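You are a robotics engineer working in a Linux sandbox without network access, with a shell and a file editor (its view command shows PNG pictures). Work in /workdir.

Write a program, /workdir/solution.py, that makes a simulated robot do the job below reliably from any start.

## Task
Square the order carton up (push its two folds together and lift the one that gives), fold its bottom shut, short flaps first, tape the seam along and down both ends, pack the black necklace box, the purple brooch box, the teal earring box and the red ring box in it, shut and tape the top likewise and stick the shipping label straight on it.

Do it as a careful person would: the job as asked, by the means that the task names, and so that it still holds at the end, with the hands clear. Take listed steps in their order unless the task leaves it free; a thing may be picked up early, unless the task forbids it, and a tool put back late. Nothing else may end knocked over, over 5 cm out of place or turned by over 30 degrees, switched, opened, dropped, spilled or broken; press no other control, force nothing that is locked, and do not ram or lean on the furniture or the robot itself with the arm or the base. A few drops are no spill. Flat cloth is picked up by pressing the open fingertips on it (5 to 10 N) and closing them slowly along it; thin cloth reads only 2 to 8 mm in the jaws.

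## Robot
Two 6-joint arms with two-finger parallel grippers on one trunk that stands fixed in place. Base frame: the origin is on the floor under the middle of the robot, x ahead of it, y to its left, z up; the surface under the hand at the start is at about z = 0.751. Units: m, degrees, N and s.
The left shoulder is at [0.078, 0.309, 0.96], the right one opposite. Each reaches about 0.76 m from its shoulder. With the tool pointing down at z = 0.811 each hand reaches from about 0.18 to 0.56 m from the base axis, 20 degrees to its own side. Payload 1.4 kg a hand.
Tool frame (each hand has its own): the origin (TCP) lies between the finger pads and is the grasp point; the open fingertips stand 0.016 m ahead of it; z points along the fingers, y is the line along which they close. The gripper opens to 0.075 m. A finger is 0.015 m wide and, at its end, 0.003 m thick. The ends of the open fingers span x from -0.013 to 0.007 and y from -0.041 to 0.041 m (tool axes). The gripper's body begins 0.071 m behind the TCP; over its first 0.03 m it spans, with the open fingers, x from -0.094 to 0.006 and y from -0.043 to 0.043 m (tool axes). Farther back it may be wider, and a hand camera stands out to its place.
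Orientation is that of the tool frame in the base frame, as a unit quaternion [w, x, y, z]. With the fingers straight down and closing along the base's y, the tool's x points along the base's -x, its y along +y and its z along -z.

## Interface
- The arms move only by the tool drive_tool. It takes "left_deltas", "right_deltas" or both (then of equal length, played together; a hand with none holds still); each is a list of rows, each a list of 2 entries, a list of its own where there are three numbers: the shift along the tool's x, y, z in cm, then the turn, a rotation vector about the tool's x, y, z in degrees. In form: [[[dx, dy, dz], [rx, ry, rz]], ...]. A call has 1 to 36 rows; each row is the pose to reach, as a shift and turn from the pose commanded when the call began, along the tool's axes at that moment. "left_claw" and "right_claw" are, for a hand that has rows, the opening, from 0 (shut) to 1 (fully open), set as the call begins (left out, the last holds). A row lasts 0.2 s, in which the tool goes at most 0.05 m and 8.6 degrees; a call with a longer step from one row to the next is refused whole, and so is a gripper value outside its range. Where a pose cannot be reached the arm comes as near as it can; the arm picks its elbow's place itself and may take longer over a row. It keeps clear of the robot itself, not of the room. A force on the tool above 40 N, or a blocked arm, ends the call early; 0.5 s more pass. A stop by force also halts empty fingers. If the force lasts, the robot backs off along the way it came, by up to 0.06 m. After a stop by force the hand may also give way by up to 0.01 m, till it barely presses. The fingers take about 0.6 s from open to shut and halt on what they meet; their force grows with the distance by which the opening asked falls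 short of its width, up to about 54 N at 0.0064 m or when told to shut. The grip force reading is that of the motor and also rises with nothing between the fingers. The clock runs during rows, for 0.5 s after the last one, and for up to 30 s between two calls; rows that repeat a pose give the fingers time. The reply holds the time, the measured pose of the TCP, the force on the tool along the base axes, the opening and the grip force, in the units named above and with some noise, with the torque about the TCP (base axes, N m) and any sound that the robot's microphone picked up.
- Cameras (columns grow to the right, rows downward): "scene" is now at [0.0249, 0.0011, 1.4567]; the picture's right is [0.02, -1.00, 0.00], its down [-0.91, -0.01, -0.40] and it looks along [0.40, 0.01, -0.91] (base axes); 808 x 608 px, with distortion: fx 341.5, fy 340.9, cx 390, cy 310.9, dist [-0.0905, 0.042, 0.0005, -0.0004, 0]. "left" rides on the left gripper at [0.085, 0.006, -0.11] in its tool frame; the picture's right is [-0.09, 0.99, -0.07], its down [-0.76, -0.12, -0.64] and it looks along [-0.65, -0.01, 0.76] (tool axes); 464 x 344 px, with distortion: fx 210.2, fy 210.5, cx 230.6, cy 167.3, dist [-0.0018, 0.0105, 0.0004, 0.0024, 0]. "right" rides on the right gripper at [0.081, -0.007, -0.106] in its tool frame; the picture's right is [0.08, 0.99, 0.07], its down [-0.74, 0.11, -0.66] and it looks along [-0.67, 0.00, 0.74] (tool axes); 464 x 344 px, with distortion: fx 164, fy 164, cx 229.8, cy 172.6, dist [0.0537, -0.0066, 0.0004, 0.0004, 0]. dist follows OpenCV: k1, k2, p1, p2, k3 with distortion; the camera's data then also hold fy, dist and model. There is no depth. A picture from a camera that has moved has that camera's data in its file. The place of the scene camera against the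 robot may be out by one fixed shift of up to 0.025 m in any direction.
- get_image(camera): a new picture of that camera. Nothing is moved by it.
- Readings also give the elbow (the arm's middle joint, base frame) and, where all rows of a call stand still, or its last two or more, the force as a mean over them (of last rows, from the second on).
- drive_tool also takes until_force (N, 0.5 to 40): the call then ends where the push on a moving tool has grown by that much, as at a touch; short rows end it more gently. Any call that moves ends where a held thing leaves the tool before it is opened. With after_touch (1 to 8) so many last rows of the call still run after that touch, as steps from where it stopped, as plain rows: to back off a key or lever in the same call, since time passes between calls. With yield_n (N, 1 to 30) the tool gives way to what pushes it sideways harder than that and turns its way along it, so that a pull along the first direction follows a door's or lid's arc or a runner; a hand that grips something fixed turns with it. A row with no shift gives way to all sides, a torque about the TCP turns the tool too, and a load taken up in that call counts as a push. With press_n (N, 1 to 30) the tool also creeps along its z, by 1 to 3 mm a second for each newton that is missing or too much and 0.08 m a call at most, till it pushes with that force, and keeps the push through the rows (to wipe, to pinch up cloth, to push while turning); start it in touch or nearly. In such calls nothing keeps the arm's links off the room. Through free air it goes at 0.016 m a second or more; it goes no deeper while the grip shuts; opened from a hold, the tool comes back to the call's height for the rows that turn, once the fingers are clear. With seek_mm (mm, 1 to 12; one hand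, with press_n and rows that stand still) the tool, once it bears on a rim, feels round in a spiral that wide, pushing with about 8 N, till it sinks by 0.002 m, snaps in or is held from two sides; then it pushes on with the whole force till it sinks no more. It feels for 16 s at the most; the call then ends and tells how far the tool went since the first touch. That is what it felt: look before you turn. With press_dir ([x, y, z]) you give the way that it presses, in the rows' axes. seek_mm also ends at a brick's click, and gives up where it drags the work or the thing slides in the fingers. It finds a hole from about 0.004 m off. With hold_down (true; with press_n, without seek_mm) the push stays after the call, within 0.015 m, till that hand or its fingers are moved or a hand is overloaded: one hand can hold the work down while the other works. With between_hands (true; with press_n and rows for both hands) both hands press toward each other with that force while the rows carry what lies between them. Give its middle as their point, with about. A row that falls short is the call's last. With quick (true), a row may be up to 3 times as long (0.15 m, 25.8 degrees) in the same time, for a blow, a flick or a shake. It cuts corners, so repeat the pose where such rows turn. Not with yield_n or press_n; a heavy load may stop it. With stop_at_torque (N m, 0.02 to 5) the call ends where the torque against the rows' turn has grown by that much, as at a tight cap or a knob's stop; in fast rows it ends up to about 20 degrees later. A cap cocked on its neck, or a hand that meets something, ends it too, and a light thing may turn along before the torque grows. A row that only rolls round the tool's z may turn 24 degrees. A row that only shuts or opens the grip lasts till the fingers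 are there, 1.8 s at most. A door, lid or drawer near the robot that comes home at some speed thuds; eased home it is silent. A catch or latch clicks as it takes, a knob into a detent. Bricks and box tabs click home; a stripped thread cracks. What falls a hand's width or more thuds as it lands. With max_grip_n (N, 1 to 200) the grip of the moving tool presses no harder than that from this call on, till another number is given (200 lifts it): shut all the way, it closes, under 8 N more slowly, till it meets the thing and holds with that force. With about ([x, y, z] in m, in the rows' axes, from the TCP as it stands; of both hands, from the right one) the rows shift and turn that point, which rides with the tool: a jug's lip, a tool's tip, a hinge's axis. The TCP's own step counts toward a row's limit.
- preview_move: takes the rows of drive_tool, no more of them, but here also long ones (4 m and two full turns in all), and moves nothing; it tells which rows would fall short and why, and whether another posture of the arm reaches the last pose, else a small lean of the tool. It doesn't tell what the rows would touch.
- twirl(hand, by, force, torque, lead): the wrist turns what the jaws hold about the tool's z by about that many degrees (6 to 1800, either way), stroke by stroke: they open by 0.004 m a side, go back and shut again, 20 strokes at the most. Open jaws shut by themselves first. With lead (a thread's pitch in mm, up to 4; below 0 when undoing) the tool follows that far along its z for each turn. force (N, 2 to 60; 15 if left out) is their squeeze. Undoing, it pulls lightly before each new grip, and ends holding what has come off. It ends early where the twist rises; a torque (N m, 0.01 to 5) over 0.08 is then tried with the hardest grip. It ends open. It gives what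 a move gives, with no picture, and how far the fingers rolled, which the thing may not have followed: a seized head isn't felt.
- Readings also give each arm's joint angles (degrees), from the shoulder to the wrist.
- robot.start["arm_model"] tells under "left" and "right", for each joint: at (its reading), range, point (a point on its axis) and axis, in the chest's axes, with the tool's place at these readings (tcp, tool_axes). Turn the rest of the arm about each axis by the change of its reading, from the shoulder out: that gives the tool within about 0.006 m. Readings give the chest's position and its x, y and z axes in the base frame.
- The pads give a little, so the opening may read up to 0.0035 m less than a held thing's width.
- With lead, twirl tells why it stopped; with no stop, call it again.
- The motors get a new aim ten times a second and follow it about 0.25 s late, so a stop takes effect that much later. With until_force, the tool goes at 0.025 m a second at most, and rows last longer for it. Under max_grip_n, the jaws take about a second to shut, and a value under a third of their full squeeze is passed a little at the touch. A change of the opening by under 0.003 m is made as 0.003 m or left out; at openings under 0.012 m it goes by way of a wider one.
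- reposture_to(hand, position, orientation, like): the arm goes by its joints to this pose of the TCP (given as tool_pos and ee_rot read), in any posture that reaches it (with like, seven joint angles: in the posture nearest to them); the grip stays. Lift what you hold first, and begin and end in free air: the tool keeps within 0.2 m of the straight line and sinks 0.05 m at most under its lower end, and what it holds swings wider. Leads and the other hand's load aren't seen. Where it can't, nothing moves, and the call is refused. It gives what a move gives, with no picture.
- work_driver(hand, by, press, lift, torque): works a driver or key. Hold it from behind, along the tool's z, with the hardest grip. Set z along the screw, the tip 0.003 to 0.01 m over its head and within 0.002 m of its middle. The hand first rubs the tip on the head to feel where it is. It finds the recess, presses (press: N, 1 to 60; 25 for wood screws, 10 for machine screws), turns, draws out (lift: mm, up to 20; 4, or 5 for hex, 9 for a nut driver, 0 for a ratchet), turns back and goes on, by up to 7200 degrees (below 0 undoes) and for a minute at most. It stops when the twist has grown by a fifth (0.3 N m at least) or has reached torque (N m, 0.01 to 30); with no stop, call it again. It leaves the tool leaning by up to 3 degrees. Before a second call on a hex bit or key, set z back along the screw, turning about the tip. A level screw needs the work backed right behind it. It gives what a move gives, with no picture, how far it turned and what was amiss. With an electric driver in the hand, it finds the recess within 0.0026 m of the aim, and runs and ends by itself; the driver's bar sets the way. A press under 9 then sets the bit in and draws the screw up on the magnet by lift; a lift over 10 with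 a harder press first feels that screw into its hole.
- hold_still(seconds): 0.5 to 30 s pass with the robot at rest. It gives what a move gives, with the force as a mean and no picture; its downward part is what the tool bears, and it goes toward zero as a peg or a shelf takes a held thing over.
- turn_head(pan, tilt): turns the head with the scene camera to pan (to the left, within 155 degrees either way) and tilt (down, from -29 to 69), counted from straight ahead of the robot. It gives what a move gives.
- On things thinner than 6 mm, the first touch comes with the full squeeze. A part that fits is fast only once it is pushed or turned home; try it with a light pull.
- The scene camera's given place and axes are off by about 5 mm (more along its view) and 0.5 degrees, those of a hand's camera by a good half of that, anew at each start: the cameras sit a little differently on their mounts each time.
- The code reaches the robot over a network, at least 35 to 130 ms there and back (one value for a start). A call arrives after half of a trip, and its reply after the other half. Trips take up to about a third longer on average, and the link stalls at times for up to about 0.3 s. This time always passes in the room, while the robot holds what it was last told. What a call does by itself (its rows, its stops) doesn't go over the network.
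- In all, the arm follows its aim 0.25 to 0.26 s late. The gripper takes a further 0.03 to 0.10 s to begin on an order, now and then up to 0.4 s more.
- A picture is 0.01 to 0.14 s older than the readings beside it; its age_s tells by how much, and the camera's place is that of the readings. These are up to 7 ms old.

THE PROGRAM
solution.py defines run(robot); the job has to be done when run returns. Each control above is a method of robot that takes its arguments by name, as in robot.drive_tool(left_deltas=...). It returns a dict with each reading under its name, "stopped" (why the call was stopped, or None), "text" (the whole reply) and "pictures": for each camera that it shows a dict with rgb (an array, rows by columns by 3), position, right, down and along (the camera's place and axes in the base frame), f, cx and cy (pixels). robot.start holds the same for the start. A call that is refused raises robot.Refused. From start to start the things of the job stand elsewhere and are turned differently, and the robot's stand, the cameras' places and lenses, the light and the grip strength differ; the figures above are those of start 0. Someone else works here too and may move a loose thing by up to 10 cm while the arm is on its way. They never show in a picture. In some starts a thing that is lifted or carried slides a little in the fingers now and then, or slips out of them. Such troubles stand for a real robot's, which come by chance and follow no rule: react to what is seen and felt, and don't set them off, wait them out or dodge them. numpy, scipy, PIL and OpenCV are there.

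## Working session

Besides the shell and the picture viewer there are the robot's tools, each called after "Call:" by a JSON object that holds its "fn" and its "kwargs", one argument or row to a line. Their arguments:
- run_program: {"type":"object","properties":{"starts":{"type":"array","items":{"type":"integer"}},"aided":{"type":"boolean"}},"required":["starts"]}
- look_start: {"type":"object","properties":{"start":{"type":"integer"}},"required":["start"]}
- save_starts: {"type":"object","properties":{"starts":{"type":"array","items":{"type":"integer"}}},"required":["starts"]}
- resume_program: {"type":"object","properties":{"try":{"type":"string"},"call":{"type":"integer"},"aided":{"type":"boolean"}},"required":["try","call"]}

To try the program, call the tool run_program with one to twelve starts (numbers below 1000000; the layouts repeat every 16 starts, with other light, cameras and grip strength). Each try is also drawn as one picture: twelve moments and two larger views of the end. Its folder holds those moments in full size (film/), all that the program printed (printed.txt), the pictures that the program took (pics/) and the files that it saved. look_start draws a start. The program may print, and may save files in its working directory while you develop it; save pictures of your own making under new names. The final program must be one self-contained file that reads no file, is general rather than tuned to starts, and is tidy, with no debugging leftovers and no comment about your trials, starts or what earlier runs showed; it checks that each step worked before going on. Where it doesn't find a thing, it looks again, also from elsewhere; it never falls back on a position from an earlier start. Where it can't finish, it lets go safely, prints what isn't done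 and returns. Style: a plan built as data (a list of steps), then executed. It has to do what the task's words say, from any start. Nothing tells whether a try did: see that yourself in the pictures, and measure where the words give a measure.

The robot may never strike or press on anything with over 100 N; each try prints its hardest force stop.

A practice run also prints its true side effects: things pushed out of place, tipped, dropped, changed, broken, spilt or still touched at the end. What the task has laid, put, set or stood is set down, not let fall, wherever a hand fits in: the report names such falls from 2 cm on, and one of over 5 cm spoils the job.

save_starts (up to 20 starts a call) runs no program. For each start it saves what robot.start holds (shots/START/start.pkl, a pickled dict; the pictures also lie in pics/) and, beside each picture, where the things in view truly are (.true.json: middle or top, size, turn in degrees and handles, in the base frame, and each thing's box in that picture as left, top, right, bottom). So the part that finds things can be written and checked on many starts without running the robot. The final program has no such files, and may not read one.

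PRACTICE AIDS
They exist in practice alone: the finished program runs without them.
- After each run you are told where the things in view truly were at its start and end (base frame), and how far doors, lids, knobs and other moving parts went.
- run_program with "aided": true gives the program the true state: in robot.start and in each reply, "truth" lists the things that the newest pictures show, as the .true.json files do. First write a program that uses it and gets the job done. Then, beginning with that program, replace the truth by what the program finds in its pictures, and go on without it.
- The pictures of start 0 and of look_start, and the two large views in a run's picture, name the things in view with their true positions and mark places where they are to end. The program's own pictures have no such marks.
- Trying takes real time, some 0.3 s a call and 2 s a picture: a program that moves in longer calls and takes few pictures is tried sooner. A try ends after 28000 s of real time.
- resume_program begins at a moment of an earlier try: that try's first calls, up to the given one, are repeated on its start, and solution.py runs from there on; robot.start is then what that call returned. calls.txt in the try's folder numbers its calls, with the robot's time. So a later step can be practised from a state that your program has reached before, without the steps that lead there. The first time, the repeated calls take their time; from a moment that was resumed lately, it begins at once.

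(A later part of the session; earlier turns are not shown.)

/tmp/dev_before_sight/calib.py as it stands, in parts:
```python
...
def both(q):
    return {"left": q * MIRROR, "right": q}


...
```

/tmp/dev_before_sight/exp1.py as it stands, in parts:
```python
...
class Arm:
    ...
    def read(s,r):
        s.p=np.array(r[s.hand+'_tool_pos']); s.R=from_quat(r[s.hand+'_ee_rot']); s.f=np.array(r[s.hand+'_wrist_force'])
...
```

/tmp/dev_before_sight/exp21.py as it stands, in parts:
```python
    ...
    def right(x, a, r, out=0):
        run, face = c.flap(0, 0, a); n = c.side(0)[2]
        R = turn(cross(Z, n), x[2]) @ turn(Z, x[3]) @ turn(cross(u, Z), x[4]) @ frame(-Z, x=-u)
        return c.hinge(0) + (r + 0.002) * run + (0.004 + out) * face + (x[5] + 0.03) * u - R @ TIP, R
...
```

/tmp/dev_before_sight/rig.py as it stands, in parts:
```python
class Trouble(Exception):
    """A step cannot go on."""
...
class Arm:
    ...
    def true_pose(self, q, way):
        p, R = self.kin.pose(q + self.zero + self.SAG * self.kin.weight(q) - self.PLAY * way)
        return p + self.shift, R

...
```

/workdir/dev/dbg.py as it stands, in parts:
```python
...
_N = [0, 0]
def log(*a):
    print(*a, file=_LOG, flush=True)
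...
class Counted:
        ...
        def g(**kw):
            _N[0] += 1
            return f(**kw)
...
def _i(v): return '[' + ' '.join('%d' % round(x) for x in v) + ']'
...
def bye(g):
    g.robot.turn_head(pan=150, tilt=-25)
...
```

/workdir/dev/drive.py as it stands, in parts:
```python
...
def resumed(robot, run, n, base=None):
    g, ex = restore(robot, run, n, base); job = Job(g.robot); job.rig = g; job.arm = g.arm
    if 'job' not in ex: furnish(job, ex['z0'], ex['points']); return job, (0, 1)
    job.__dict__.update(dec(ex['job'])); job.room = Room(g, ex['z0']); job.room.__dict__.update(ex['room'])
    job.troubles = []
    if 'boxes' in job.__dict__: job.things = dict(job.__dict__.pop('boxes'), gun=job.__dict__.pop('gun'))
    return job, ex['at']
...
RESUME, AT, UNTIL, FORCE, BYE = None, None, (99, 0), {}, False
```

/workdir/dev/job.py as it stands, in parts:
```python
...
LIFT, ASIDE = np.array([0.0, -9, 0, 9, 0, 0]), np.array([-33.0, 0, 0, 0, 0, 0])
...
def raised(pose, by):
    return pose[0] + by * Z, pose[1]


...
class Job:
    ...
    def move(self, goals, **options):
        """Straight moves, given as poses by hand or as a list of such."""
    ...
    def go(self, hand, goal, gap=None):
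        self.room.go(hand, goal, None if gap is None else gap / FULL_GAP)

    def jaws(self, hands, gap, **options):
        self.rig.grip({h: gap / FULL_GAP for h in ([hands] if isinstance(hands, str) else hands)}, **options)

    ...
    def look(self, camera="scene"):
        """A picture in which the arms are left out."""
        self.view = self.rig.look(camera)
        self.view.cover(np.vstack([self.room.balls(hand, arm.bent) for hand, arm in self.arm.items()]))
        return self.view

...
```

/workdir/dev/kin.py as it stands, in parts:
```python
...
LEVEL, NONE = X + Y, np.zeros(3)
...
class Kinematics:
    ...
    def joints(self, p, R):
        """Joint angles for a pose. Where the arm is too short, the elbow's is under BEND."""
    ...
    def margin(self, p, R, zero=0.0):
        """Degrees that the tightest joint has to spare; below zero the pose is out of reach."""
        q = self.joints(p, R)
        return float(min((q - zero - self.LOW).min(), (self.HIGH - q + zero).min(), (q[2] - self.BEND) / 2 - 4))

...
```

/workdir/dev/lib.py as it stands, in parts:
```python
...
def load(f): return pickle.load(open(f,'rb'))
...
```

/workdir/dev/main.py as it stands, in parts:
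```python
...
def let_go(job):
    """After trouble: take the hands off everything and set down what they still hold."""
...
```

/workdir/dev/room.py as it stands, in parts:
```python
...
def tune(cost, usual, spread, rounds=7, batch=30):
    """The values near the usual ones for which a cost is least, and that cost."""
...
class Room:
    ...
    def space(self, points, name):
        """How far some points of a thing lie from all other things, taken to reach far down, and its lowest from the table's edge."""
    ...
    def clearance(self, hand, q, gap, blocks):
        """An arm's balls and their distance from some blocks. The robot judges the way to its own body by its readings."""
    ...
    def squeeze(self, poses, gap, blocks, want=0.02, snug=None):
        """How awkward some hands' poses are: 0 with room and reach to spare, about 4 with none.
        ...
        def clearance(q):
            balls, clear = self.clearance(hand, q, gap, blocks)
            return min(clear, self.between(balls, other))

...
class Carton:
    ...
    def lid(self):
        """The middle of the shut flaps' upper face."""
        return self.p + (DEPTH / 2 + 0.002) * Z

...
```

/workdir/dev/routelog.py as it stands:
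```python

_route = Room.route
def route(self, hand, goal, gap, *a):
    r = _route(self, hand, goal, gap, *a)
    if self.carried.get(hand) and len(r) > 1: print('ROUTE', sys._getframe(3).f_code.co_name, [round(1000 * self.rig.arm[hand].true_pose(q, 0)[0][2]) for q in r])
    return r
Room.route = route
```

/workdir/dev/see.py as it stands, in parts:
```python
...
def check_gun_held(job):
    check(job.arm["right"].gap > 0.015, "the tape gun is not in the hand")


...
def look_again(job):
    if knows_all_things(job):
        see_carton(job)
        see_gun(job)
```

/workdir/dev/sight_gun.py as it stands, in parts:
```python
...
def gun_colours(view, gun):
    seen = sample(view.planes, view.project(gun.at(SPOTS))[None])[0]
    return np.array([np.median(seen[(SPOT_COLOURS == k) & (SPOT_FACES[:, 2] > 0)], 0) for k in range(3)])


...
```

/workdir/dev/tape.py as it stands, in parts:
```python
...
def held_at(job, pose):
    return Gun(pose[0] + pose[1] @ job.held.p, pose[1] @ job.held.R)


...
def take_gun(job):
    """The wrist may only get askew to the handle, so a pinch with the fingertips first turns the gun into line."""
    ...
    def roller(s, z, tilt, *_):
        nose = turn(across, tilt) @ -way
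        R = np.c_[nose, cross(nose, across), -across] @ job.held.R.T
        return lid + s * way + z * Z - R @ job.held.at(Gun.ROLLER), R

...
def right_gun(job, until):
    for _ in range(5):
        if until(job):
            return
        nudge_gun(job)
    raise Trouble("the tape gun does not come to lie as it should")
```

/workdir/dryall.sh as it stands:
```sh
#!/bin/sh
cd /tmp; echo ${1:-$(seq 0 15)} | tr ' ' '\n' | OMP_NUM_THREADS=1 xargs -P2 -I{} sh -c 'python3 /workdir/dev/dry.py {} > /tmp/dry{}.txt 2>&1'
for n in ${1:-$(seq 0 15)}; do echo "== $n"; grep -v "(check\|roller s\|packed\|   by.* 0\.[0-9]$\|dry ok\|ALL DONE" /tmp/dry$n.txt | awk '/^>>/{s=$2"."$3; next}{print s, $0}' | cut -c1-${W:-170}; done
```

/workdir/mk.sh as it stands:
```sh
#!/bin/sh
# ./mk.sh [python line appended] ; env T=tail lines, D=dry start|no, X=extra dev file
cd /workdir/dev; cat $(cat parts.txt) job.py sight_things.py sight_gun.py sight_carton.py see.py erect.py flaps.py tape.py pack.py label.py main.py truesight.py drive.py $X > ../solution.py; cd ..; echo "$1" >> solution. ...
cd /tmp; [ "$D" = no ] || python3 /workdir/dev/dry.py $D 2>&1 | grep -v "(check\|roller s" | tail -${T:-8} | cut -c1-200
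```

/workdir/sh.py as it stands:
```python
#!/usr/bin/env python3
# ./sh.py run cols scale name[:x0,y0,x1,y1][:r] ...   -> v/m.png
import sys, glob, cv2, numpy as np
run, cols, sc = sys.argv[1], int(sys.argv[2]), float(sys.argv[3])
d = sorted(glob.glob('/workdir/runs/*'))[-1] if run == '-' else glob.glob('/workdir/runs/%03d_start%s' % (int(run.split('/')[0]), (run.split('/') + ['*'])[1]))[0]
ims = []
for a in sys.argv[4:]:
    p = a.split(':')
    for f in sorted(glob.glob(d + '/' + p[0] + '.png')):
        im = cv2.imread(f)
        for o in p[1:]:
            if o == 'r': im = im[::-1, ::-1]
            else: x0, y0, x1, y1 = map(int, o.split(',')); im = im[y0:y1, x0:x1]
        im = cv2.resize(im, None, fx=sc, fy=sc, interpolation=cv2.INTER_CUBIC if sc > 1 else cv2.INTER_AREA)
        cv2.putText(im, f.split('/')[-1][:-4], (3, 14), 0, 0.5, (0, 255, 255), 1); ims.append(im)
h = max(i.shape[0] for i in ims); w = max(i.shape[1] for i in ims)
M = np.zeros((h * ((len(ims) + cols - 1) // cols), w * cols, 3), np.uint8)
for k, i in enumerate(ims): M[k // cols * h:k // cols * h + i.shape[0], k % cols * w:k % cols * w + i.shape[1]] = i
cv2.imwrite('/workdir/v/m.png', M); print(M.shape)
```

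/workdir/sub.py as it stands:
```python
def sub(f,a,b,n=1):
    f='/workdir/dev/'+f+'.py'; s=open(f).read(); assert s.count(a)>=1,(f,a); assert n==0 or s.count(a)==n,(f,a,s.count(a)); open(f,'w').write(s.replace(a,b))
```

```bash
cd /workdir && ls runs/082_start54/*.png | xargs -n1 basename | tr '\n' ' '; ls runs/082_start54/film | tr '\n' ' '; ./sh.py 82/54 1 1 '18[3]s'
```

```text
136s.png 138r.png 145r.png 158s.png 159s.png 160s.png 163r.png 167l.png 170s.png 171s.png 172s.png 175r.png 179l.png 182s.png 183s.png 184s.png 187r.png 191l.png film.png 00_198s.png 01_198s.png 02_208s.png 03_228s.png 04_235s.png 05_264s.png 06_272s.png 07_280s.png 08_320s.png 09_329s.png 10_355s.png 11_374s.png (608, 808, 3)
```

View /workdir/v/m.png

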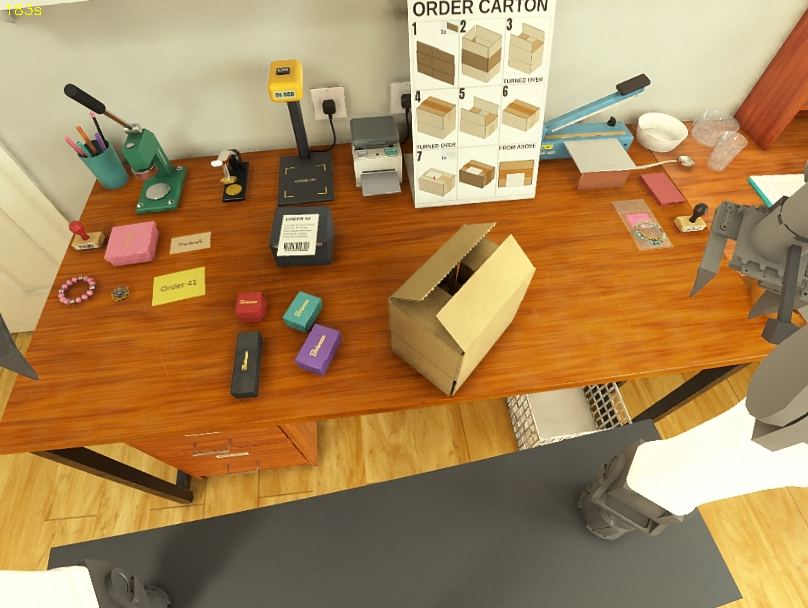

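```bash
cd /workdir && python3 - <<'E'
import cv2, numpy as np
d='runs/082_start54/'
a=[cv2.imread(d+f) for f in ('film/03_228s.png','film/11_374s.png','179l.png','175r.png')]
a=[cv2.resize(i,(480,360),interpolation=cv2.INTER_AREA) for i in a]
cv2.imwrite('v/m.png', np.vstack([np.hstack(a[:2]),np.hstack(a[2:])]))
E
grep "^#14[6-9]" runs/082_start54/log.txt | cut -c1-160
```

```text
#146 t=212 r[436 -588 1109] e[-2 0 -2] f[0 0 0] g21.7  gun[0.437,-0.612,1.07] y-75 t91
#147 t=213 r[441 -589 1133] e[3 -1 22] f[-1 1 -3] g74.5 heard: thud 
#148 t=214 r[441 -588 1134] e[3 0 23] f[0 0 -4] g0.0  
```

View /workdir/v/m.png

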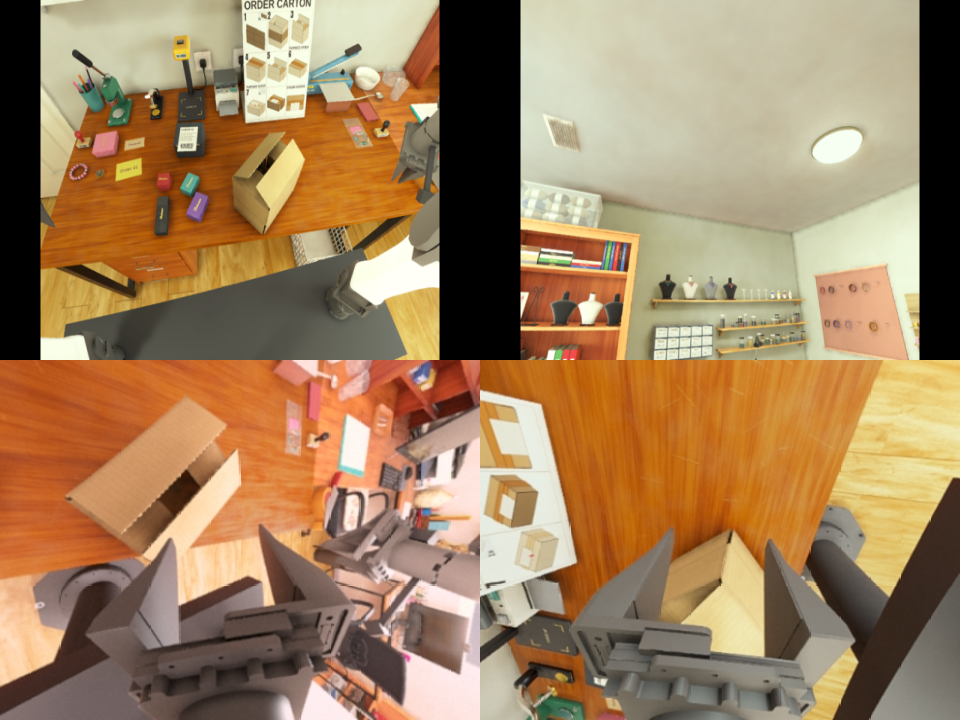

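```bash
cd /workdir && cat > /tmp/e.py <<'E'
from sub import sub
sub('tape', '''    job.go("right", right.joints(roller(-0.15, room.level + 0.125 - lid[2], 85)) + ASIDE)
''', '''    turn_gun_upright(job, right.joints(roller(-0.15, -0.042, 85)))
''')
sub('tape', '''def tape_seam(job):
''', '''def turn_gun_upright(job, goal):
    """Low over the table, and as far round the shoulder from some joint angles as it takes to clear the carton."""
    room, arm, blocks = job.room, job.arm["right"], job.room.blocks(["table"])

    def low(q):
        balls = room.balls("right", q)
        pose = raised(arm.true_pose(q, 0), room.level + 0.035 - (balls[:, 2] - balls[:, 3]).min())
        return arm.joints(pose) if arm.margin(pose) > 1 else q

    ways = [[low(q) for q in np.linspace(arm.want, goal - [aside, 0, 0, 0, 0, 0], 11)[1:]] for aside in range(15, 46, 5)]
    job.rig.swing({"right": max(ways, key=lambda way: sum(min(0.03, room.clearance("right", q, arm.gap, blocks)[1]) for q in way))}, step=0.035)
    check_gun_held(job)


def tape_seam(job):
''')
sub('tape', 'job.move({"right": raised(pose, 0.1)}, step=0.015)', 'job.move({"right": raised(pose, 0.045)}, step=0.015)')
sub('job', "LIFT, ASIDE = np.array([0.0, -9, 0, 9, 0, 0]), np.array([-33.0, 0, 0, 0, 0, 0])", "LIFT = np.array([0.0, -9, 0, 9, 0, 0])")
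sub('see', "return score + 0.3, gun", "return score + 0.2, gun")
E
PYTHONPATH=. python3 /tmp/e.py; cat >> dev/routelog.py <<'E'
_up = turn_gun_upright
def turn_gun_upright(job, goal):
    sw = job.rig.swing
    def swing(g, **k):
        print('UP', round(goal[0] - g['right'][-1][0]), [round(1000 * job.room.clearance('right', q, 0.022, job.room.blocks(['table']))[1]) for q in g['right']], [round(1000 * (job.room.balls('right', q)[:, 2].min() - job.room.level)) for q in g['right']][::3]); return sw(g, **k)
    job.rig.swing = swing; _up(job, goal); job.rig.swing = sw
E
X=routelog.py D=no ./mk.sh "UNTIL=(9,0)"; ./dryall.sh | grep "==\|ROUTE tape\|UP\|TROUBLE\|nudge\|CRASH" | tr '\n' ' ' | sed 's/==/\n/g; s/, / /g; s/ROUTE tape_seam/R/g'
```

```text
 0 2.5 UP 40 [47 70 74 54 34 59 97 138 144 145] [35 35 35 35] 8.6 UP 40 [38 62 73 48 44 76 114 137 137 130] [35 35 35 35] 
 1 2.5 UP 40 [50 75 81 65 40 58 94 137 145 146] [35 35 35 35] 8.6 UP 40 [50 74 72 48 37 69 107 139 140 140] [35 35 35 35] 
 2 2.5 UP 25 [73 92 117 85 44 37 54 83 120 143] [35 35 35 35] 8.6 UP 25 [73 91 110 65 32 44 63 90 127 126] [35 35 35 35] 
 3 2.5 UP 40 [92 75 70 64 43 45 85 137 145 147] [35 35 35 35] 8.6 UP 45 [67 55 57 61 39 70 120 135 138 139] [35 35 35 35] 
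 4 2.5 UP 35 [90 87 78 63 36 43 76 120 148 149] [35 35 35 35] 8.6 UP 40 [87 81 77 59 40 72 111 139 141 142] [35 35 35 35] 
 5 2.5 UP 30 [96 107 99 79 46 34 58 96 142 147] [35 35 35 35] 8.6 UP 25 [83 99 105 78 36 34 56 87 126 141] [35 35 35 35] 
 6 2.5 UP 35 [95 77 70 56 31 38 73 118 144 146] [35 35 35 35] 8.6 UP 40 [89 83 79 60 42 74 114 134 137 138] [35 35 35 35] 
 7 2.5 UP 35 [71 95 86 70 44 43 76 121 146 148] [35 35 35 35] 8.6 UP 35 [56 86 77 67 37 52 90 134 138 141] [35 35 35 35] 
 8 2.5 UP 45 [56 52 54 50 33 58 102 143 148 149] [35 35 35 35] 8.6 UP 45 [46 48 55 44 34 74 120 141 142 143] [35 35 35 35] 
 9 2.5 UP 45 [32 29 35 30 22 49 100 138 141 143] [35 35 35 35] 8.6 UP 45 [31 26 35 40 24 70 122 129 132 135] [35 35 35 35] 
 10 2.5 UP 30 [67 95 99 84 47 32 55 93 140 146] [35 35 35 35] 8.6 UP 30 [53 82 95 77 38 39 68 106 138 140] [35 35 35 35] 
 11 2.5 UP 45 [14 15 21 19 14 32 85 143 146 148] [35 35 35 35] 8.6 UP 45 [39 32 36 45 25 61 114 134 138 140] [35 35 35 35] 
 12 2.5 UP 45 [63 54 50 50 35 34 75 133 139 140] [35 35 35 35] 8.6 UP 40 [67 64 53 53 33 31 76 129 133 135] [35 35 35 35] 
 13 2.5 UP 45 [22 24 31 27 21 29 71 136 141 143] [35 35 35 35] 8.6 UP 40 [79 66 58 59 38 40 85 130 134 137] [35 35 35 35] 
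 14 2.5 UP 40 [103 87 76 72 48 45 80 132 142 144] [35 35 35 35] 8.6 UP 30 [92 98 88 77 39 33 63 104 135 137] [35 35 35 35] 
 15 2.5 UP 45 [40 34 39 34 23 41 90 142 145 147] [35 35 35 35] 8.6 UP 45 [24 17 22 35 16 53 105 135 138 140] [35 35 35 35] 
```

```bash
cd /workdir && cat > /tmp/e.py <<'E'
s=open('dev/tape.py').read(); a=s.index('def turn_gun_upright'); b=s.index('def tape_seam')
s=s[:a]+'''def turn_gun_upright(job, goal):
    """Low over the table, on the way to a pose of the hand."""
    room, arm, blocks = job.room, job.arm["right"], job.room.blocks(["table"])
    first, last = arm.want, arm.joints(goal)

    def low(s, shift):
        R = arm.true_pose(first + s * (last - first), 0)[1]
        p = (1 - s) * held_at(job, arm.aim).p + s * held_at(job, goal).p - R @ job.held.p
        return np.r_[p[:2] + shift, room.level + 0.035 - (room.load["right"] @ R[2]).min()], R

    way = [low(s, tune(lambda x: room.squeeze({"right": low(s, x)}, arm.gap, blocks, 0.04), [0, 0], [0.03, 0.03], 4, 10)[0])
           for s in np.linspace(0.15, 1, 7)]
    job.rig.swing({"right": way}, step=0.035)
    check_gun_held(job)


'''+s[b:]
s=s.replace("turn_gun_upright(job, right.joints(roller(-0.15, -0.042, 85)))","turn_gun_upright(job, roller(-0.16, -0.042, 85))")
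open('dev/tape.py','w').write(s)
s=open('dev/routelog.py').read(); s=s[:s.index("        print('UP'")]+'''        A = job.arm['right']; Q = [A.joints(p) for p in g['right']]; F = np.vstack([np.linspace(a, b, 4)[1:] for a, b in zip([A.want] + Q, Q)]); C = np.array([held_at(job, p).p for p in g['right']])
        print('UP clr', min(round(1000 * job.room.clearance('right', q, 0.022, job.room.blocks())[1]) for q in F), 'm', round(min(A.margin(p) for p in g['right'])), 'x', *_i(1000 * C[[0, 3, 6], 0])[1:-1].split(), 'y', round(1000 * C[:, 1].min())); return sw(g, **k)
    job.rig.swing = swing; _up(job, goal); job.rig.swing = sw
'''
open('dev/routelog.py','w').write(s)
E
python3 /tmp/e.py; X=routelog.py D=no ./mk.sh "UNTIL=(9,0)"; ./dryall.sh | grep "==\|ROUTE tape\|UP\|TROUBLE\|nudge\|CRASH" | tr '\n' ' ' | sed 's/==/\n/g; s/, / /g; s/ROUTE tape_seam/R/g'
```

```text
 0 2.5 UP clr 24 m 18 x 473 549 564 y -460 8.6 UP clr 14 m 11 x 472 555 582 y -473 
 1 2.5 UP clr 33 m 20 x 490 550 564 y -472 8.6 UP clr 21 m 12 x 491 552 602 y -474 
 2 2.5 UP clr 31 m 23 x 475 521 564 y -557 8.6 UP clr 30 m 12 x 481 546 603 y -559 
 3 2.5 UP clr 25 m 12 x 571 571 564 y -415 8.6 UP clr 6 m 9 x 583 545 605 y -455 
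 4 2.5 UP clr 32 m 15 x 526 564 564 y -468 8.6 UP clr 16 m 13 x 536 494 605 y -505 
 5 2.5 UP clr 33 m 13 x 540 546 556 y -542 8.6 UP clr 24 m 9 x 555 549 605 y -548 
 6 2.5 UP clr 26 m 12 x 537 557 562 y -465 8.6 UP clr 0 m 8 x 550 561 605 y -471 
 7 2.5 UP clr 32 m 10 x 570 554 564 y -449 8.6 UP clr -1 m 8 x 582 558 605 y -461 
 8 2.5 UP clr 28 m 18 x 512 518 564 y -463 8.6 UP clr 16 m 9 x 521 551 603 y -462 
 9 2.5 UP clr -1 m 7 x 559 552 564 y -423 8.6 UP clr -1 m 9 x 585 575 607 y -405 
 10 2.5 UP clr 33 m 22 x 529 548 564 y -511 8.6 UP clr 28 m 12 x 544 576 605 y -534 
 11 2.5 UP clr -1 m 9 x 576 593 542 y -497 8.6 UP clr -1 m 7 x 582 568 595 y -476 
 12 2.5 UP clr -1 m 12 x 599 629 560 y -431 8.6 UP clr 12 m 7 x 632 578 610 y -438 
 13 2.5 UP clr 2 m 9 x 626 618 547 y -458 8.6 UP clr -1 m 9 x 628 621 605 y -422 
 14 2.5 UP clr 34 m 11 x 556 520 542 y -534 8.6 UP clr 20 m 10 x 577 540 599 y -538 
 15 2.5 UP clr -1 m 7 x 560 624 564 y -384 8.6 UP clr -1 m 9 x 587 604 605 y -426 
```

```bash
cd /workdir && cat > /tmp/e.py <<'E'
s=open('dev/tape.py').read(); a=s.index('def turn_gun_upright'); b=s.index('def tape_seam')
s=s[:a]+'''def turn_gun_upright(job, goal):
    """Turn the gun as it is held in some pose: low over the table, at a spot where there is room for that."""
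    room, arm, blocks = job.room, job.arm["right"], job.room.blocks(["table"])
    turns = [arm.true_pose(q, 0)[1] for q in np.linspace(arm.want, arm.joints(goal), 9)[1:]]

    def way(spot):
        return [(np.r_[spot - R[:2] @ job.held.p, room.level + 0.04 - (room.load["right"] @ R[2]).min()], R) for R in turns]

    spot, _ = tune(lambda spot: max(room.squeeze({"right": pose}, arm.gap, blocks, 0.05) for pose in way(spot)), [0.52, -0.49], [0.025, 0.03], 4, 10)
    job.go("right", way(spot)[0])
    job.rig.swing({"right": way(spot)[1:]}, step=0.035)
    check_gun_held(job)


'''+s[b:]
s=s.replace("turn_gun_upright(job, roller(-0.16, -0.042, 85))","turn_gun_upright(job, roller(-0.15, -0.042, 85))")
open('dev/tape.py','w').write(s)
E
python3 /tmp/e.py; sed -i 's/C\[\[0, 3, 6\], 0\]/C[[0], 0]/' dev/routelog.py; X=routelog.py D=no ./mk.sh "UNTIL=(9,0)"; ./dryall.sh | grep "==\|ROUTE t\|UP\|TROUBLE\|nudge\|CRASH" | tr '\n' ' ' | sed 's/==/\n/g; s/, / /g; s/ROUTE tape_seam/R/g; s/ROUTE turn_gun_upright/U/g'
```

```text
 0 2.5 CRASH TypeError('turn_gun_upright.<locals>.swing() takes 1 positional argument but 3 were given') [('tape_seam' 2384) ('turn_gun_upright' 2952) ('turn_gun_upright 
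 1 2.5 CRASH TypeError('turn_gun_upright.<locals>.swing() takes 1 positional argument but 3 were given') [('tape_seam' 2384) ('turn_gun_upright' 2952) ('turn_gun_upright 
 2 2.5 CRASH TypeError('turn_gun_upright.<locals>.swing() takes 1 positional argument but 3 were given') [('tape_seam' 2384) ('turn_gun_upright' 2952) ('turn_gun_upright 
 3 2.5 CRASH TypeError('turn_gun_upright.<locals>.swing() takes 1 positional argument but 3 were given') [('tape_seam' 2384) ('turn_gun_upright' 2952) ('turn_gun_upright 
 4 2.5 CRASH TypeError('turn_gun_upright.<locals>.swing() takes 1 positional argument but 3 were given') [('tape_seam' 2384) ('turn_gun_upright' 2952) ('turn_gun_upright 
 5 2.5 CRASH TypeError('turn_gun_upright.<locals>.swing() takes 1 positional argument but 3 were given') [('tape_seam' 2384) ('turn_gun_upright' 2952) ('turn_gun_upright 
 6 2.5 CRASH TypeError('turn_gun_upright.<locals>.swing() takes 1 positional argument but 3 were given') [('tape_seam' 2384) ('turn_gun_upright' 2952) ('turn_gun_upright 
 7 2.5 CRASH TypeError('turn_gun_upright.<locals>.swing() takes 1 positional argument but 3 were given') [('tape_seam' 2384) ('turn_gun_upright' 2952) ('turn_gun_upright 
 8 2.5 CRASH TypeError('turn_gun_upright.<locals>.swing() takes 1 positional argument but 3 were given') [('tape_seam' 2384) ('turn_gun_upright' 2952) ('turn_gun_upright 
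 9 2.5 CRASH TypeError('turn_gun_upright.<locals>.swing() takes 1 positional argument but 3 were given') [('tape_seam' 2384) ('turn_gun_upright' 2952) ('turn_gun_upright 
 10 2.5 CRASH TypeError('turn_gun_upright.<locals>.swing() takes 1 positional argument but 3 were given') [('tape_seam' 2384) ('turn_gun_upright' 2952) ('turn_gun_upright 
 11 2.5 CRASH TypeError('turn_gun_upright.<locals>.swing() takes 1 positional argument but 3 were given') [('tape_seam' 2384) ('turn_gun_upright' 2952) ('turn_gun_upright 
 12 2.5 CRASH TypeError('turn_gun_upright.<locals>.swing() takes 1 positional argument but 3 were given') [('tape_seam' 2384) ('turn_gun_upright' 2952) ('turn_gun_upright 
 13 2.5 CRASH TypeError('turn_gun_upright.<locals>.swing() takes 1 positional argument but 3 were given') [('tape_seam' 2384) ('turn_gun_upright' 2952) ('turn_gun_upright 
 14 2.5 CRASH TypeError('turn_gun_upright.<locals>.swing() takes 1 positional argument but 3 were given') [('tape_seam' 2384) ('turn_gun_upright' 2952) ('turn_gun_upright 
 15 2.5 CRASH TypeError('turn_gun_upright.<locals>.swing() takes 1 positional argument but 3 were given') [('tape_seam' 2384) ('turn_gun_upright' 2952) ('turn_gun_upright 
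```

```bash
cd /workdir && sed -i 's/    def swing(g, \*\*k):/    def swing(g, *a, **k):\n        if a: return sw(g, *a, **k)/' dev/routelog.py; X=routelog.py D=no ./mk.sh "UNTIL=(9,0)"; ./dryall.sh | grep "==\|ROUTE t\|UP\|TROUBLE\|nudge\|CRASH" | cut -c1-70 | tr '\n' ' ' | sed 's/==/\n/g; s/, / /g; s/ROUTE tape_seam/R/g; s/ROUTE turn_gun_upright/U/g'
```

```text
 0 2.5 UP clr 37 m 23 x 462 y -498 8.6 UP clr 37 m 19 x 459 y -516 8.6 R [1018 986] 
 1 2.5 UP clr 37 m 23 x 484 y -491 8.6 UP clr 37 m 17 x 483 y -516 8.6 R [1014 981] 
 2 2.5 UP clr 37 m 21 x 500 y -495 8.6 UP clr 37 m 17 x 499 y -511 
 3 2.5 UP clr 38 m 11 x 501 y -489 8.6 UP clr 37 m 11 x 477 y -508 
 4 2.5 UP clr 37 m 12 x 514 y -490 8.6 UP clr 37 m 12 x 485 y -516 
 5 2.5 UP clr 38 m 13 x 524 y -501 8.6 UP clr 37 m 13 x 485 y -518 8.6 R [1025 993] 
 6 2.5 UP clr 38 m 9 x 500 y -499 8.6 UP clr 37 m 11 x 465 y -516 8.6 R [1024 991] 
 7 2.5 UP clr 38 m 10 x 506 y -482 8.6 UP clr 37 m 12 x 466 y -509 8.6 R [1021 989] 
 8 2.5 UP clr 37 m 12 x 510 y -492 8.6 UP clr 37 m 11 x 486 y -515 8.6 R [1023 991] 
 9 2.5 UP clr 38 m 8 x 450 y -498 8.6 UP clr 37 m 13 x 433 y -493 8.6 R [1014 981] 
 10 2.5 UP clr 37 m 18 x 520 y -490 8.6 UP clr 37 m 16 x 503 y -515 
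 11 2.5 UP clr -1 m 9 x 504 y -501 8.6 UP clr 11 m 7 x 466 y -524 
 12 2.5 UP clr 38 m 10 x 502 y -501 8.6 UP clr 37 m 12 x 472 y -516 8.6 R [1010 978] 
 13 2.5 UP clr 14 m 3 x 510 y -509 8.6 UP clr 37 m 10 x 466 y -509 8.6 R [1018 986] 
 14 2.5 UP clr 33 m 7 x 537 y -524 8.6 UP clr 29 m 9 x 501 y -529 
 15 2.5 UP clr 37 m 10 x 467 y -500 8.6 UP clr 36 m 10 x 452 y -508 8.6 R [1009 976] 
```

```bash
cd /workdir && grep -h "tune turn_gun" /tmp/dry11.txt /tmp/dry13.txt /tmp/dry14.txt | cut -c1-200; cat > /tmp/e.py <<'E'
from sub import sub
sub('tape','''    spot, _ = tune(lambda spot: max(room.squeeze({"right": pose}, arm.gap, blocks, 0.05) for pose in way(spot)), [0.52, -0.49], [0.025, 0.03], 4, 10)
''','''    spot, _ = tune(lambda spot: sum(room.squeeze({"right": pose}, arm.gap, blocks, 0.045) for pose in way(spot)),
                   held_at(job, goal).p[:2] - [0.05, 0.13], [0.03, 0.03], 4, 10)
''')
sub('tape', "arm.joints(goal), 9)[1:]]", "arm.joints(goal), 13)[2:]]")
E
PYTHONPATH=. python3 /tmp/e.py; X=routelog.py D=no ./mk.sh "UNTIL=(9,0)"; ./dryall.sh "0 9 11 13 14 15" | grep "==\|ROUTE t\|UP\|TROUBLE\|nudge\|CRASH\|tune turn_gun" | cut -c1-130 | tr '\n' ' ' | sed 's/==/\n/g; s/, / /g; s/ROUTE tape_seam/R/g; s/ROUTE turn_gun_upright/U/g'
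```

```text
  tune turn_gun_upright [0.504 -0.501] 4.1 2:rm9,r>carto27 3:r>carto2 4:r>carto-0 5:r>carto-0 6:r>carto20
  tune turn_gun_upright [0.466 -0.524] 2.9 2:rm7 3:rm8,r>carto12 4:r>carto15 5:r>carto24
  tune turn_gun_upright [0.51 -0.509] 2.7 2:rm3 3:rm5,r>carto21 4:r>carto14 5:r>carto19
  tune turn_gun_upright [0.537 -0.524] 0.8 3:rm7 4:r>carto33

 0 2.5 UP clr 39 m 22 x 466 y -502 8.6 U [845 828] 8.6 UP clr 38 m 15 x 469 y -526 8.6 R [1018 986] 
 9 2.5 UP clr 38 m 13 x 437 y -495 8.6 UP clr 38 m 13 x 430 y -492 8.6 R [1014 981] 
 11 2.5 UP clr 39 m 16 x 342 y -576 8.6   tune turn_gun_upright [0.463 -0.522] 9.0 3:rm9,r>carto27 4:r>carto9 5:r>carto11 6:r>carto13 7:r>carto24 8.6 UP clr 9 m 9 x 463 y -522 
 13 2.5 UP clr 39 m 13 x 385 y -565 8.6 UP clr 37 m 11 x 463 y -508 8.6 R [1018 986] 
 14 2.5 UP clr 39 m 12 x 457 y -572 8.6 UP clr 39 m 12 x 475 y -542 
 15 2.5 UP clr 39 m 12 x 456 y -502 8.6 UP clr 39 m 15 x 429 y -511 8.6 R [1009 976] 
```

```bash
cd /workdir && cat > /tmp/e.py <<'E'
from sub import sub
sub('tape','''held_at(job, goal).p[:2] - [0.05, 0.13], [0.03, 0.03], 4, 10)''','''held_at(job, goal).p * LEVEL - [0.04, 0.13, 0], [0.015, 0.03, 0.05], 5, 12)''')
sub('tape', "np.r_[spot - R[:2] @ job.held.p, room.level + 0.04 - (", "np.r_[spot[:2] - R[:2] @ job.held.p, room.level + 0.04 + abs(spot[2]) - (")
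E
PYTHONPATH=. python3 /tmp/e.py; sed -i "s/'y', round(1000 \* C\[:, 1\].min()))/'y', round(1000 * C[:, 1].min()), 'z', round(1000 * (C[0, 2] - job.room.level)))/" dev/routelog.py; X=routelog.py D=no ./mk.sh "UNTIL=(9,0)"; ./dryall.sh | grep "==\|UP\|TROUBLE\|nudge\|CRASH\|tune turn_gun" | cut -c1-130 | tr '\n' ' ' | sed 's/==/\n/g; s/, / /g; s/ROUTE tape_seam/R/g; s/ROUTE turn_gun_upright/U/g; s/[28].[56] UP//g'
```

```text
 0  clr 42 m 13 x 500 y -488 z 143  clr 36 m 12 x 507 y -462 z 175 
 1  clr 44 m 18 x 503 y -488 z 114  clr 38 m 11 x 513 y -495 z 138 
 2  clr 45 m 20 x 514 y -481 z 101  clr 39 m 12 x 521 y -506 z 104 
 3  clr 41 m 11 x 500 y -488 z 93 8.6   tune turn_gun_upright [0.507 -0.467 -0.072] 3.6 3:rm8 4:rm5 5:rm8 6:r>carto26 7:r>carto28  clr 25 m 5 x 507 y -467 z 162 
 4  clr 42 m 14 x 509 y -483 z 100 8.6   tune turn_gun_upright [0.507 -0.494 0.027] 0.9 5:r>carto31  clr 30 m 10 x 507 y -494 z 117 
 5  clr 39 m 12 x 502 y -524 z 91  clr 32 m 11 x 507 y -497 z 117 
 6  clr 36 m 11 x 490 y -499 z 100 8.6   tune turn_gun_upright [0.51 -0.467 -0.055] 5.3 3:rm8 4:rm5 5:rm7 6:r>carto16 7:r>carto25  clr 16 m 5 x 510 y -467 z 146 
 7  clr 38 m 11 x 489 y -490 z 104 8.6   tune turn_gun_upright [0.497 -0.494 0.014] 3.4 3:rm7 4:rm6 5:r>carto28 6:r>carto30  clr 26 m 6 x 497 y -494 z 105 
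 8  clr 41 m 13 x 511 y -485 z 93 8.6   tune turn_gun_upright [0.515 -0.492 0.003] 1.6 5:r>carto26 6:r>carto30  clr 23 m 10 x 515 y -492 z 94 
 9 2.5   tune turn_gun_upright [0.455 -0.484 -0.008] 1.7 3:r>carto28 4:r>carto29  clr 27 m 11 x 455 y -484 z 100 8.6   tune turn_gun_upright [0.493 -0.436 -0.03] 16.5 3:r>carto28 4:r>carto10 5:r>carto1 6:r>carto-0 7:r>carto5 8:r>carto17 9:r>ca  clr -1 m 10 x 493 y -436 z 121 
 10  clr 44 m 20 x 512 y -483 z 106  clr 38 m 11 x 540 y -498 z 95 
 11 2.5   tune turn_gun_upright [0.436 -0.549 -0.012] 6.6 3:rm8,r>carto26 4:r>carto13 5:r>carto19 6:r>carto23 7:r>carto29  clr 13 m 8 x 436 y -549 z 103 8.6   tune turn_gun_upright [0.473 -0.515 -0.027] 13.1 2:rm8 3:rm4 4:rm5,r>carto23 5:r>carto6 6:r>carto9 7:r>carto13 8:r>carto28  clr 6 m 4 x 473 y -515 z 118 
 12  clr 37 m 11 x 509 y -493 z 91 8.6   tune turn_gun_upright [0.513 -0.489 0.005] 2.4 5:r>carto23 6:r>carto28  clr 22 m 10 x 513 y -489 z 95 
 13 2.5   tune turn_gun_upright [0.436 -0.543 -0.016] 3.7 3:r>carto27 4:r>carto21 5:r>carto25 6:r>carto27  clr 19 m 10 x 436 y -543 z 107 8.6   tune turn_gun_upright [0.496 -0.466 0.066] 5.0 3:rm7 4:rm6 6:r>carto15 7:r>carto23  clr 15 m 6 x 496 y -466 z 156 
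 14  clr 38 m 11 x 471 y -566 z 91  clr 41 m 9 x 482 y -539 z 108 
 15  clr 37 m 10 x 469 y -493 z 106 8.6   tune turn_gun_upright [0.478 -0.474 0.077] 4.5 3:rm4 4:rm4 6:r>carto31  clr 31 m 4 x 478 y -474 z 168 
```

```bash
cd /workdir && cat > /tmp/e.py <<'E'
s=open('dev/tape.py').read(); a=s.index('def turn_gun_upright'); b=s.index('def tape_seam')
s=s[:a]+'''def turn_gun_upright(job, goal):
    """If there is room for it, turn the gun low over the table to the way it stands in a pose of the hand."""
    room, arm, blocks = job.room, job.arm["right"], job.room.blocks(["table"])
    turns = [arm.true_pose(q, 0)[1] for q in np.linspace(arm.want, arm.joints(goal), 13)[2:]]

    def way(spot):
        return [(np.r_[spot - R[:2] @ job.held.p, room.level + 0.04 - (room.load["right"] @ R[2]).min()], R) for R in turns]

    def costs(spot):
        cramped = max(0, 2 - 20 * room.space(np.r_[spot, room.level][None], "gun")[0])
        return [room.squeeze({"right": pose}, arm.gap, blocks, 0.045) + cramped for pose in way(spot)]

    spot, _ = tune(lambda spot: sum(costs(spot)), held_at(job, goal).p[:2] - [0.06, 0.14], [0.03, 0.03], 4, 10)
    if max(costs(spot)) < 1.5:
        job.go("right", way(spot)[0])
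        job.rig.swing({"right": way(spot)[1:]}, step=0.035)
        check_gun_held(job)


'''+s[b:]
open('dev/tape.py','w').write(s)
E
python3 /tmp/e.py; X=routelog.py D=no ./mk.sh "UNTIL=(9,0)"; ./dryall.sh | grep "==\|UP\|TROUBLE\|nudge\|CRASH\|tune turn_gun" | cut -c1-60 | tr '\n' ' ' | sed 's/==/\n/g; s/, / /g; s/[28].[56] UP//g; s/ z [0-9]*//g'
```

```text
 0  clr 39 m 22 x 471 y -497  clr 38 m 19 x 466 y -514 
 1  clr 39 m 22 x 478 y -499  clr 39 m 15 x 497 y -511 
 2  clr 38 m 20 x 497 y -501  clr 38 m 14 x 512 y -510 
 3  clr 39 m 14 x 477 y -501  clr 39 m 14 x 460 y -512 
 4  clr 39 m 20 x 471 y -497  clr 39 m 14 x 483 y -511 
 5  clr 39 m 13 x 464 y -547  clr 38 m 12 x 496 y -510 
 6  clr 39 m 13 x 469 y -514  clr 39 m 13 x 460 y -512 
 7  clr 39 m 15 x 471 y -497  clr 39 m 13 x 461 y -510 
 8  clr 39 m 19 x 471 y -497  clr 35 m 11 x 495 y -506 
 9  clr 38 m 12 x 438 y -495  clr 39 m 11 x 434 y -496 
 10  clr 39 m 20 x 497 y -501  clr 39 m 12 x 525 y -513 
 11  clr 39 m 9 x 374 y -583  clr 38 m 9 x 421 y -548 
 12  clr 39 m 13 x 469 y -514  clr 38 m 12 x 481 y -509 
 13 2.5   tune turn_gun_upright [0.436 -0.55] 4.8 3:rm9 4:r>cart  clr 27 m 9 x 436 y -550  clr 39 m 16 x 435 y -512 
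 14  clr 39 m 14 x 420 y -585  clr 36 m 13 x 478 y -537 
 15  clr 39 m 12 x 451 y -504  clr 37 m 12 x 446 y -508 
```

```bash
cd /workdir && cat > dev/exp43.py <<'E'

def run(robot):
    job, at = resumed(robot, *RESUME)
    sw = job.rig.swing; job.gun_colours = gun_colours(job.look(), job.things["gun"])
    def short(g, *a, **k):
        if sys._getframe(1).f_code.co_name == 'turn_gun_upright':
            sw({'right': g['right'][:FR[0]]}, **k); job.jaws('right', 0.075); job.jaws('right', 0); raise Trouble('dropped')
        return sw(g, *a, **k)
    job.rig.swing = short
    try:
        while FR:
            log('>> DROP', FR[0])
            try: take_gun(job); tape_seam(job)
            except Trouble as e: log('TROUBLE', e)
            FR.pop(0)
            for _ in range(2):
                try: let_go(job); look_again(job); right_gun(job, is_gun_handy); break
                except Trouble as e: log('TROUBLE', e); print('TROUBLE', e, _N[0])
            else: break
    except Exception as e:
        import traceback; print(traceback.format_exc()[-600:])
    job.rig.swing(both(np.array([-100., -20, 60, 0, 0, 0]))); bye(job.rig)
E
X=exp43.py D=no ./mk.sh "RESUME=((80,54),135); FR=[3,5,4,6,7,2,8,9,10]"
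```

```text
(no output)
```

Call:
{"fn": "resume_program", "kwargs": {
  "try": "080_start54",
  "call": 135,
  "aided": true
}}

```text
start 54: the program ran to its end; ended at 271 s after 42 calls; force stops 0; side effects: none; picture: runs/083_start54/film.png
truly, at the start (base frame, m): order carton middle [0.485, -0.188, 0.757], turned -92.0 degrees; black necklace box middle [0.434, 0.191, 0.77], turned -97.0 degrees; order carton inside top [0.443, -0.186, 0.831], turned -92.0 degrees; purple brooch box middle [0.436, 0.056, 0.772], turned -122.0 degrees; teal earring box middle [0.528, 0.078, 0.771], turned -124.0 degrees; red ring box middle [0.557, 0.179, 0.776], turned -98.0 degrees; shipping label middle [0.682, 0.063, 0.831], turned -100.0 degrees; order carton front bottom flap middle [0.401, -0.185, 0.757], turned to 0.0 degrees (shut 90.0, open 0.0); order carton left bottom flap middle [0.406, -0.152, 0.763], turned to 0.0 degrees (shut 90.0, open 0.0); order carton back bottom flap middle [0.396, -0.33, 0.766], turned to 0.0 degrees (shut 90.0, open 0.0); order carton left wall middle [0.487, -0.155, 0.763], turned to 2.0 degrees (shut 90.0, open 0.0); order carton back wall middle [0.48, -0.333, 0.766], turned to 178.0 degrees (shut 90.0, open 0.0); order carton left top flap middle [0.567, -0.158, 0.763], turned to 0.0 degrees (shut 90.0, open 0.0); order carton front top flap middle [0.57, -0.191, 0.757], turned to 0.0 degrees (shut 90.0, open 0.0); order carton back top flap middle [0.564, -0.336, 0.766], turned to 0.0 degrees (shut 90.0, open 0.0); red tape gun middle [0.511, -0.512, 0.785], turned 21.0 degrees
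truly, at the end (base frame, m): order carton middle [0.365, -0.25, 0.876], turned -51.0 degrees
truly, parts that move: order carton front bottom flap turns from 90 (shut) to 0 (open) degrees: 0 at the start, 0 to 90.3 on the way, 53.3 at the end; order carton left bottom flap turns from 90 (shut) to 0 (open) degrees: 0 at the start, 0 to 90 on the way, 89.1 at the end; order carton back bottom flap turns from 90 (shut) to 0 (open) degrees: 0 at the start, 0 to 90.3 on the way, 53.2 at the end; order carton left wall turns from 90 (shut) to 0 (open) degrees: 2 at the start, 2 to 87.4 on the way, 87.3 at the end; order carton back wall turns from 90 (shut) to 0 (open) degrees: 178 at the start, 92.6 to 178 on the way, 92.7 at the end; order carton left top flap turns from 90 (shut) to 0 (open) degrees: 0 at the start, 0 to 0 on the way, 0 at the end; order carton front top flap turns from 90 (shut) to 0 (open) degrees: 0 at the start, 0 to 1.5 on the way, 1.4 at the end; order carton back top flap turns from 90 (shut) to 0 (open) degrees: 0 at the start, 0 to 0 on the way, 0 at the end
TROUBLE the tape gun's handle is not between the fingers 165
TROUBLE the tape gun's handle is not between the fingers 175
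```

```bash
cd /workdir && ./gl | grep -v "tune "
```

```text
>> DROP 3
  r 0.99 [537 -490] y22 A
#148 gun[0.585,-0.559,0.785] y109 t0
  s 1.18 [558 -525] y110 A mid[578 -559 782]
 nudge [-115 -25 0] [-7 -12 0] 70 17.9
#165 gun[0.602,-0.566,0.785] y113 t0
TROUBLE the tape gun's handle is not between the fingers
  s 0.95 [575 -534] y112 A mid[596 -568 782]
  s 1.16 [573 -532] y113 A mid[595 -565 782]
 nudge [-116 -25 0] [-10 -1 0] 60 24.5
#174 gun[0.621,-0.586,0.785] y111 t0
TROUBLE the tape gun's handle is not between the fingers
```

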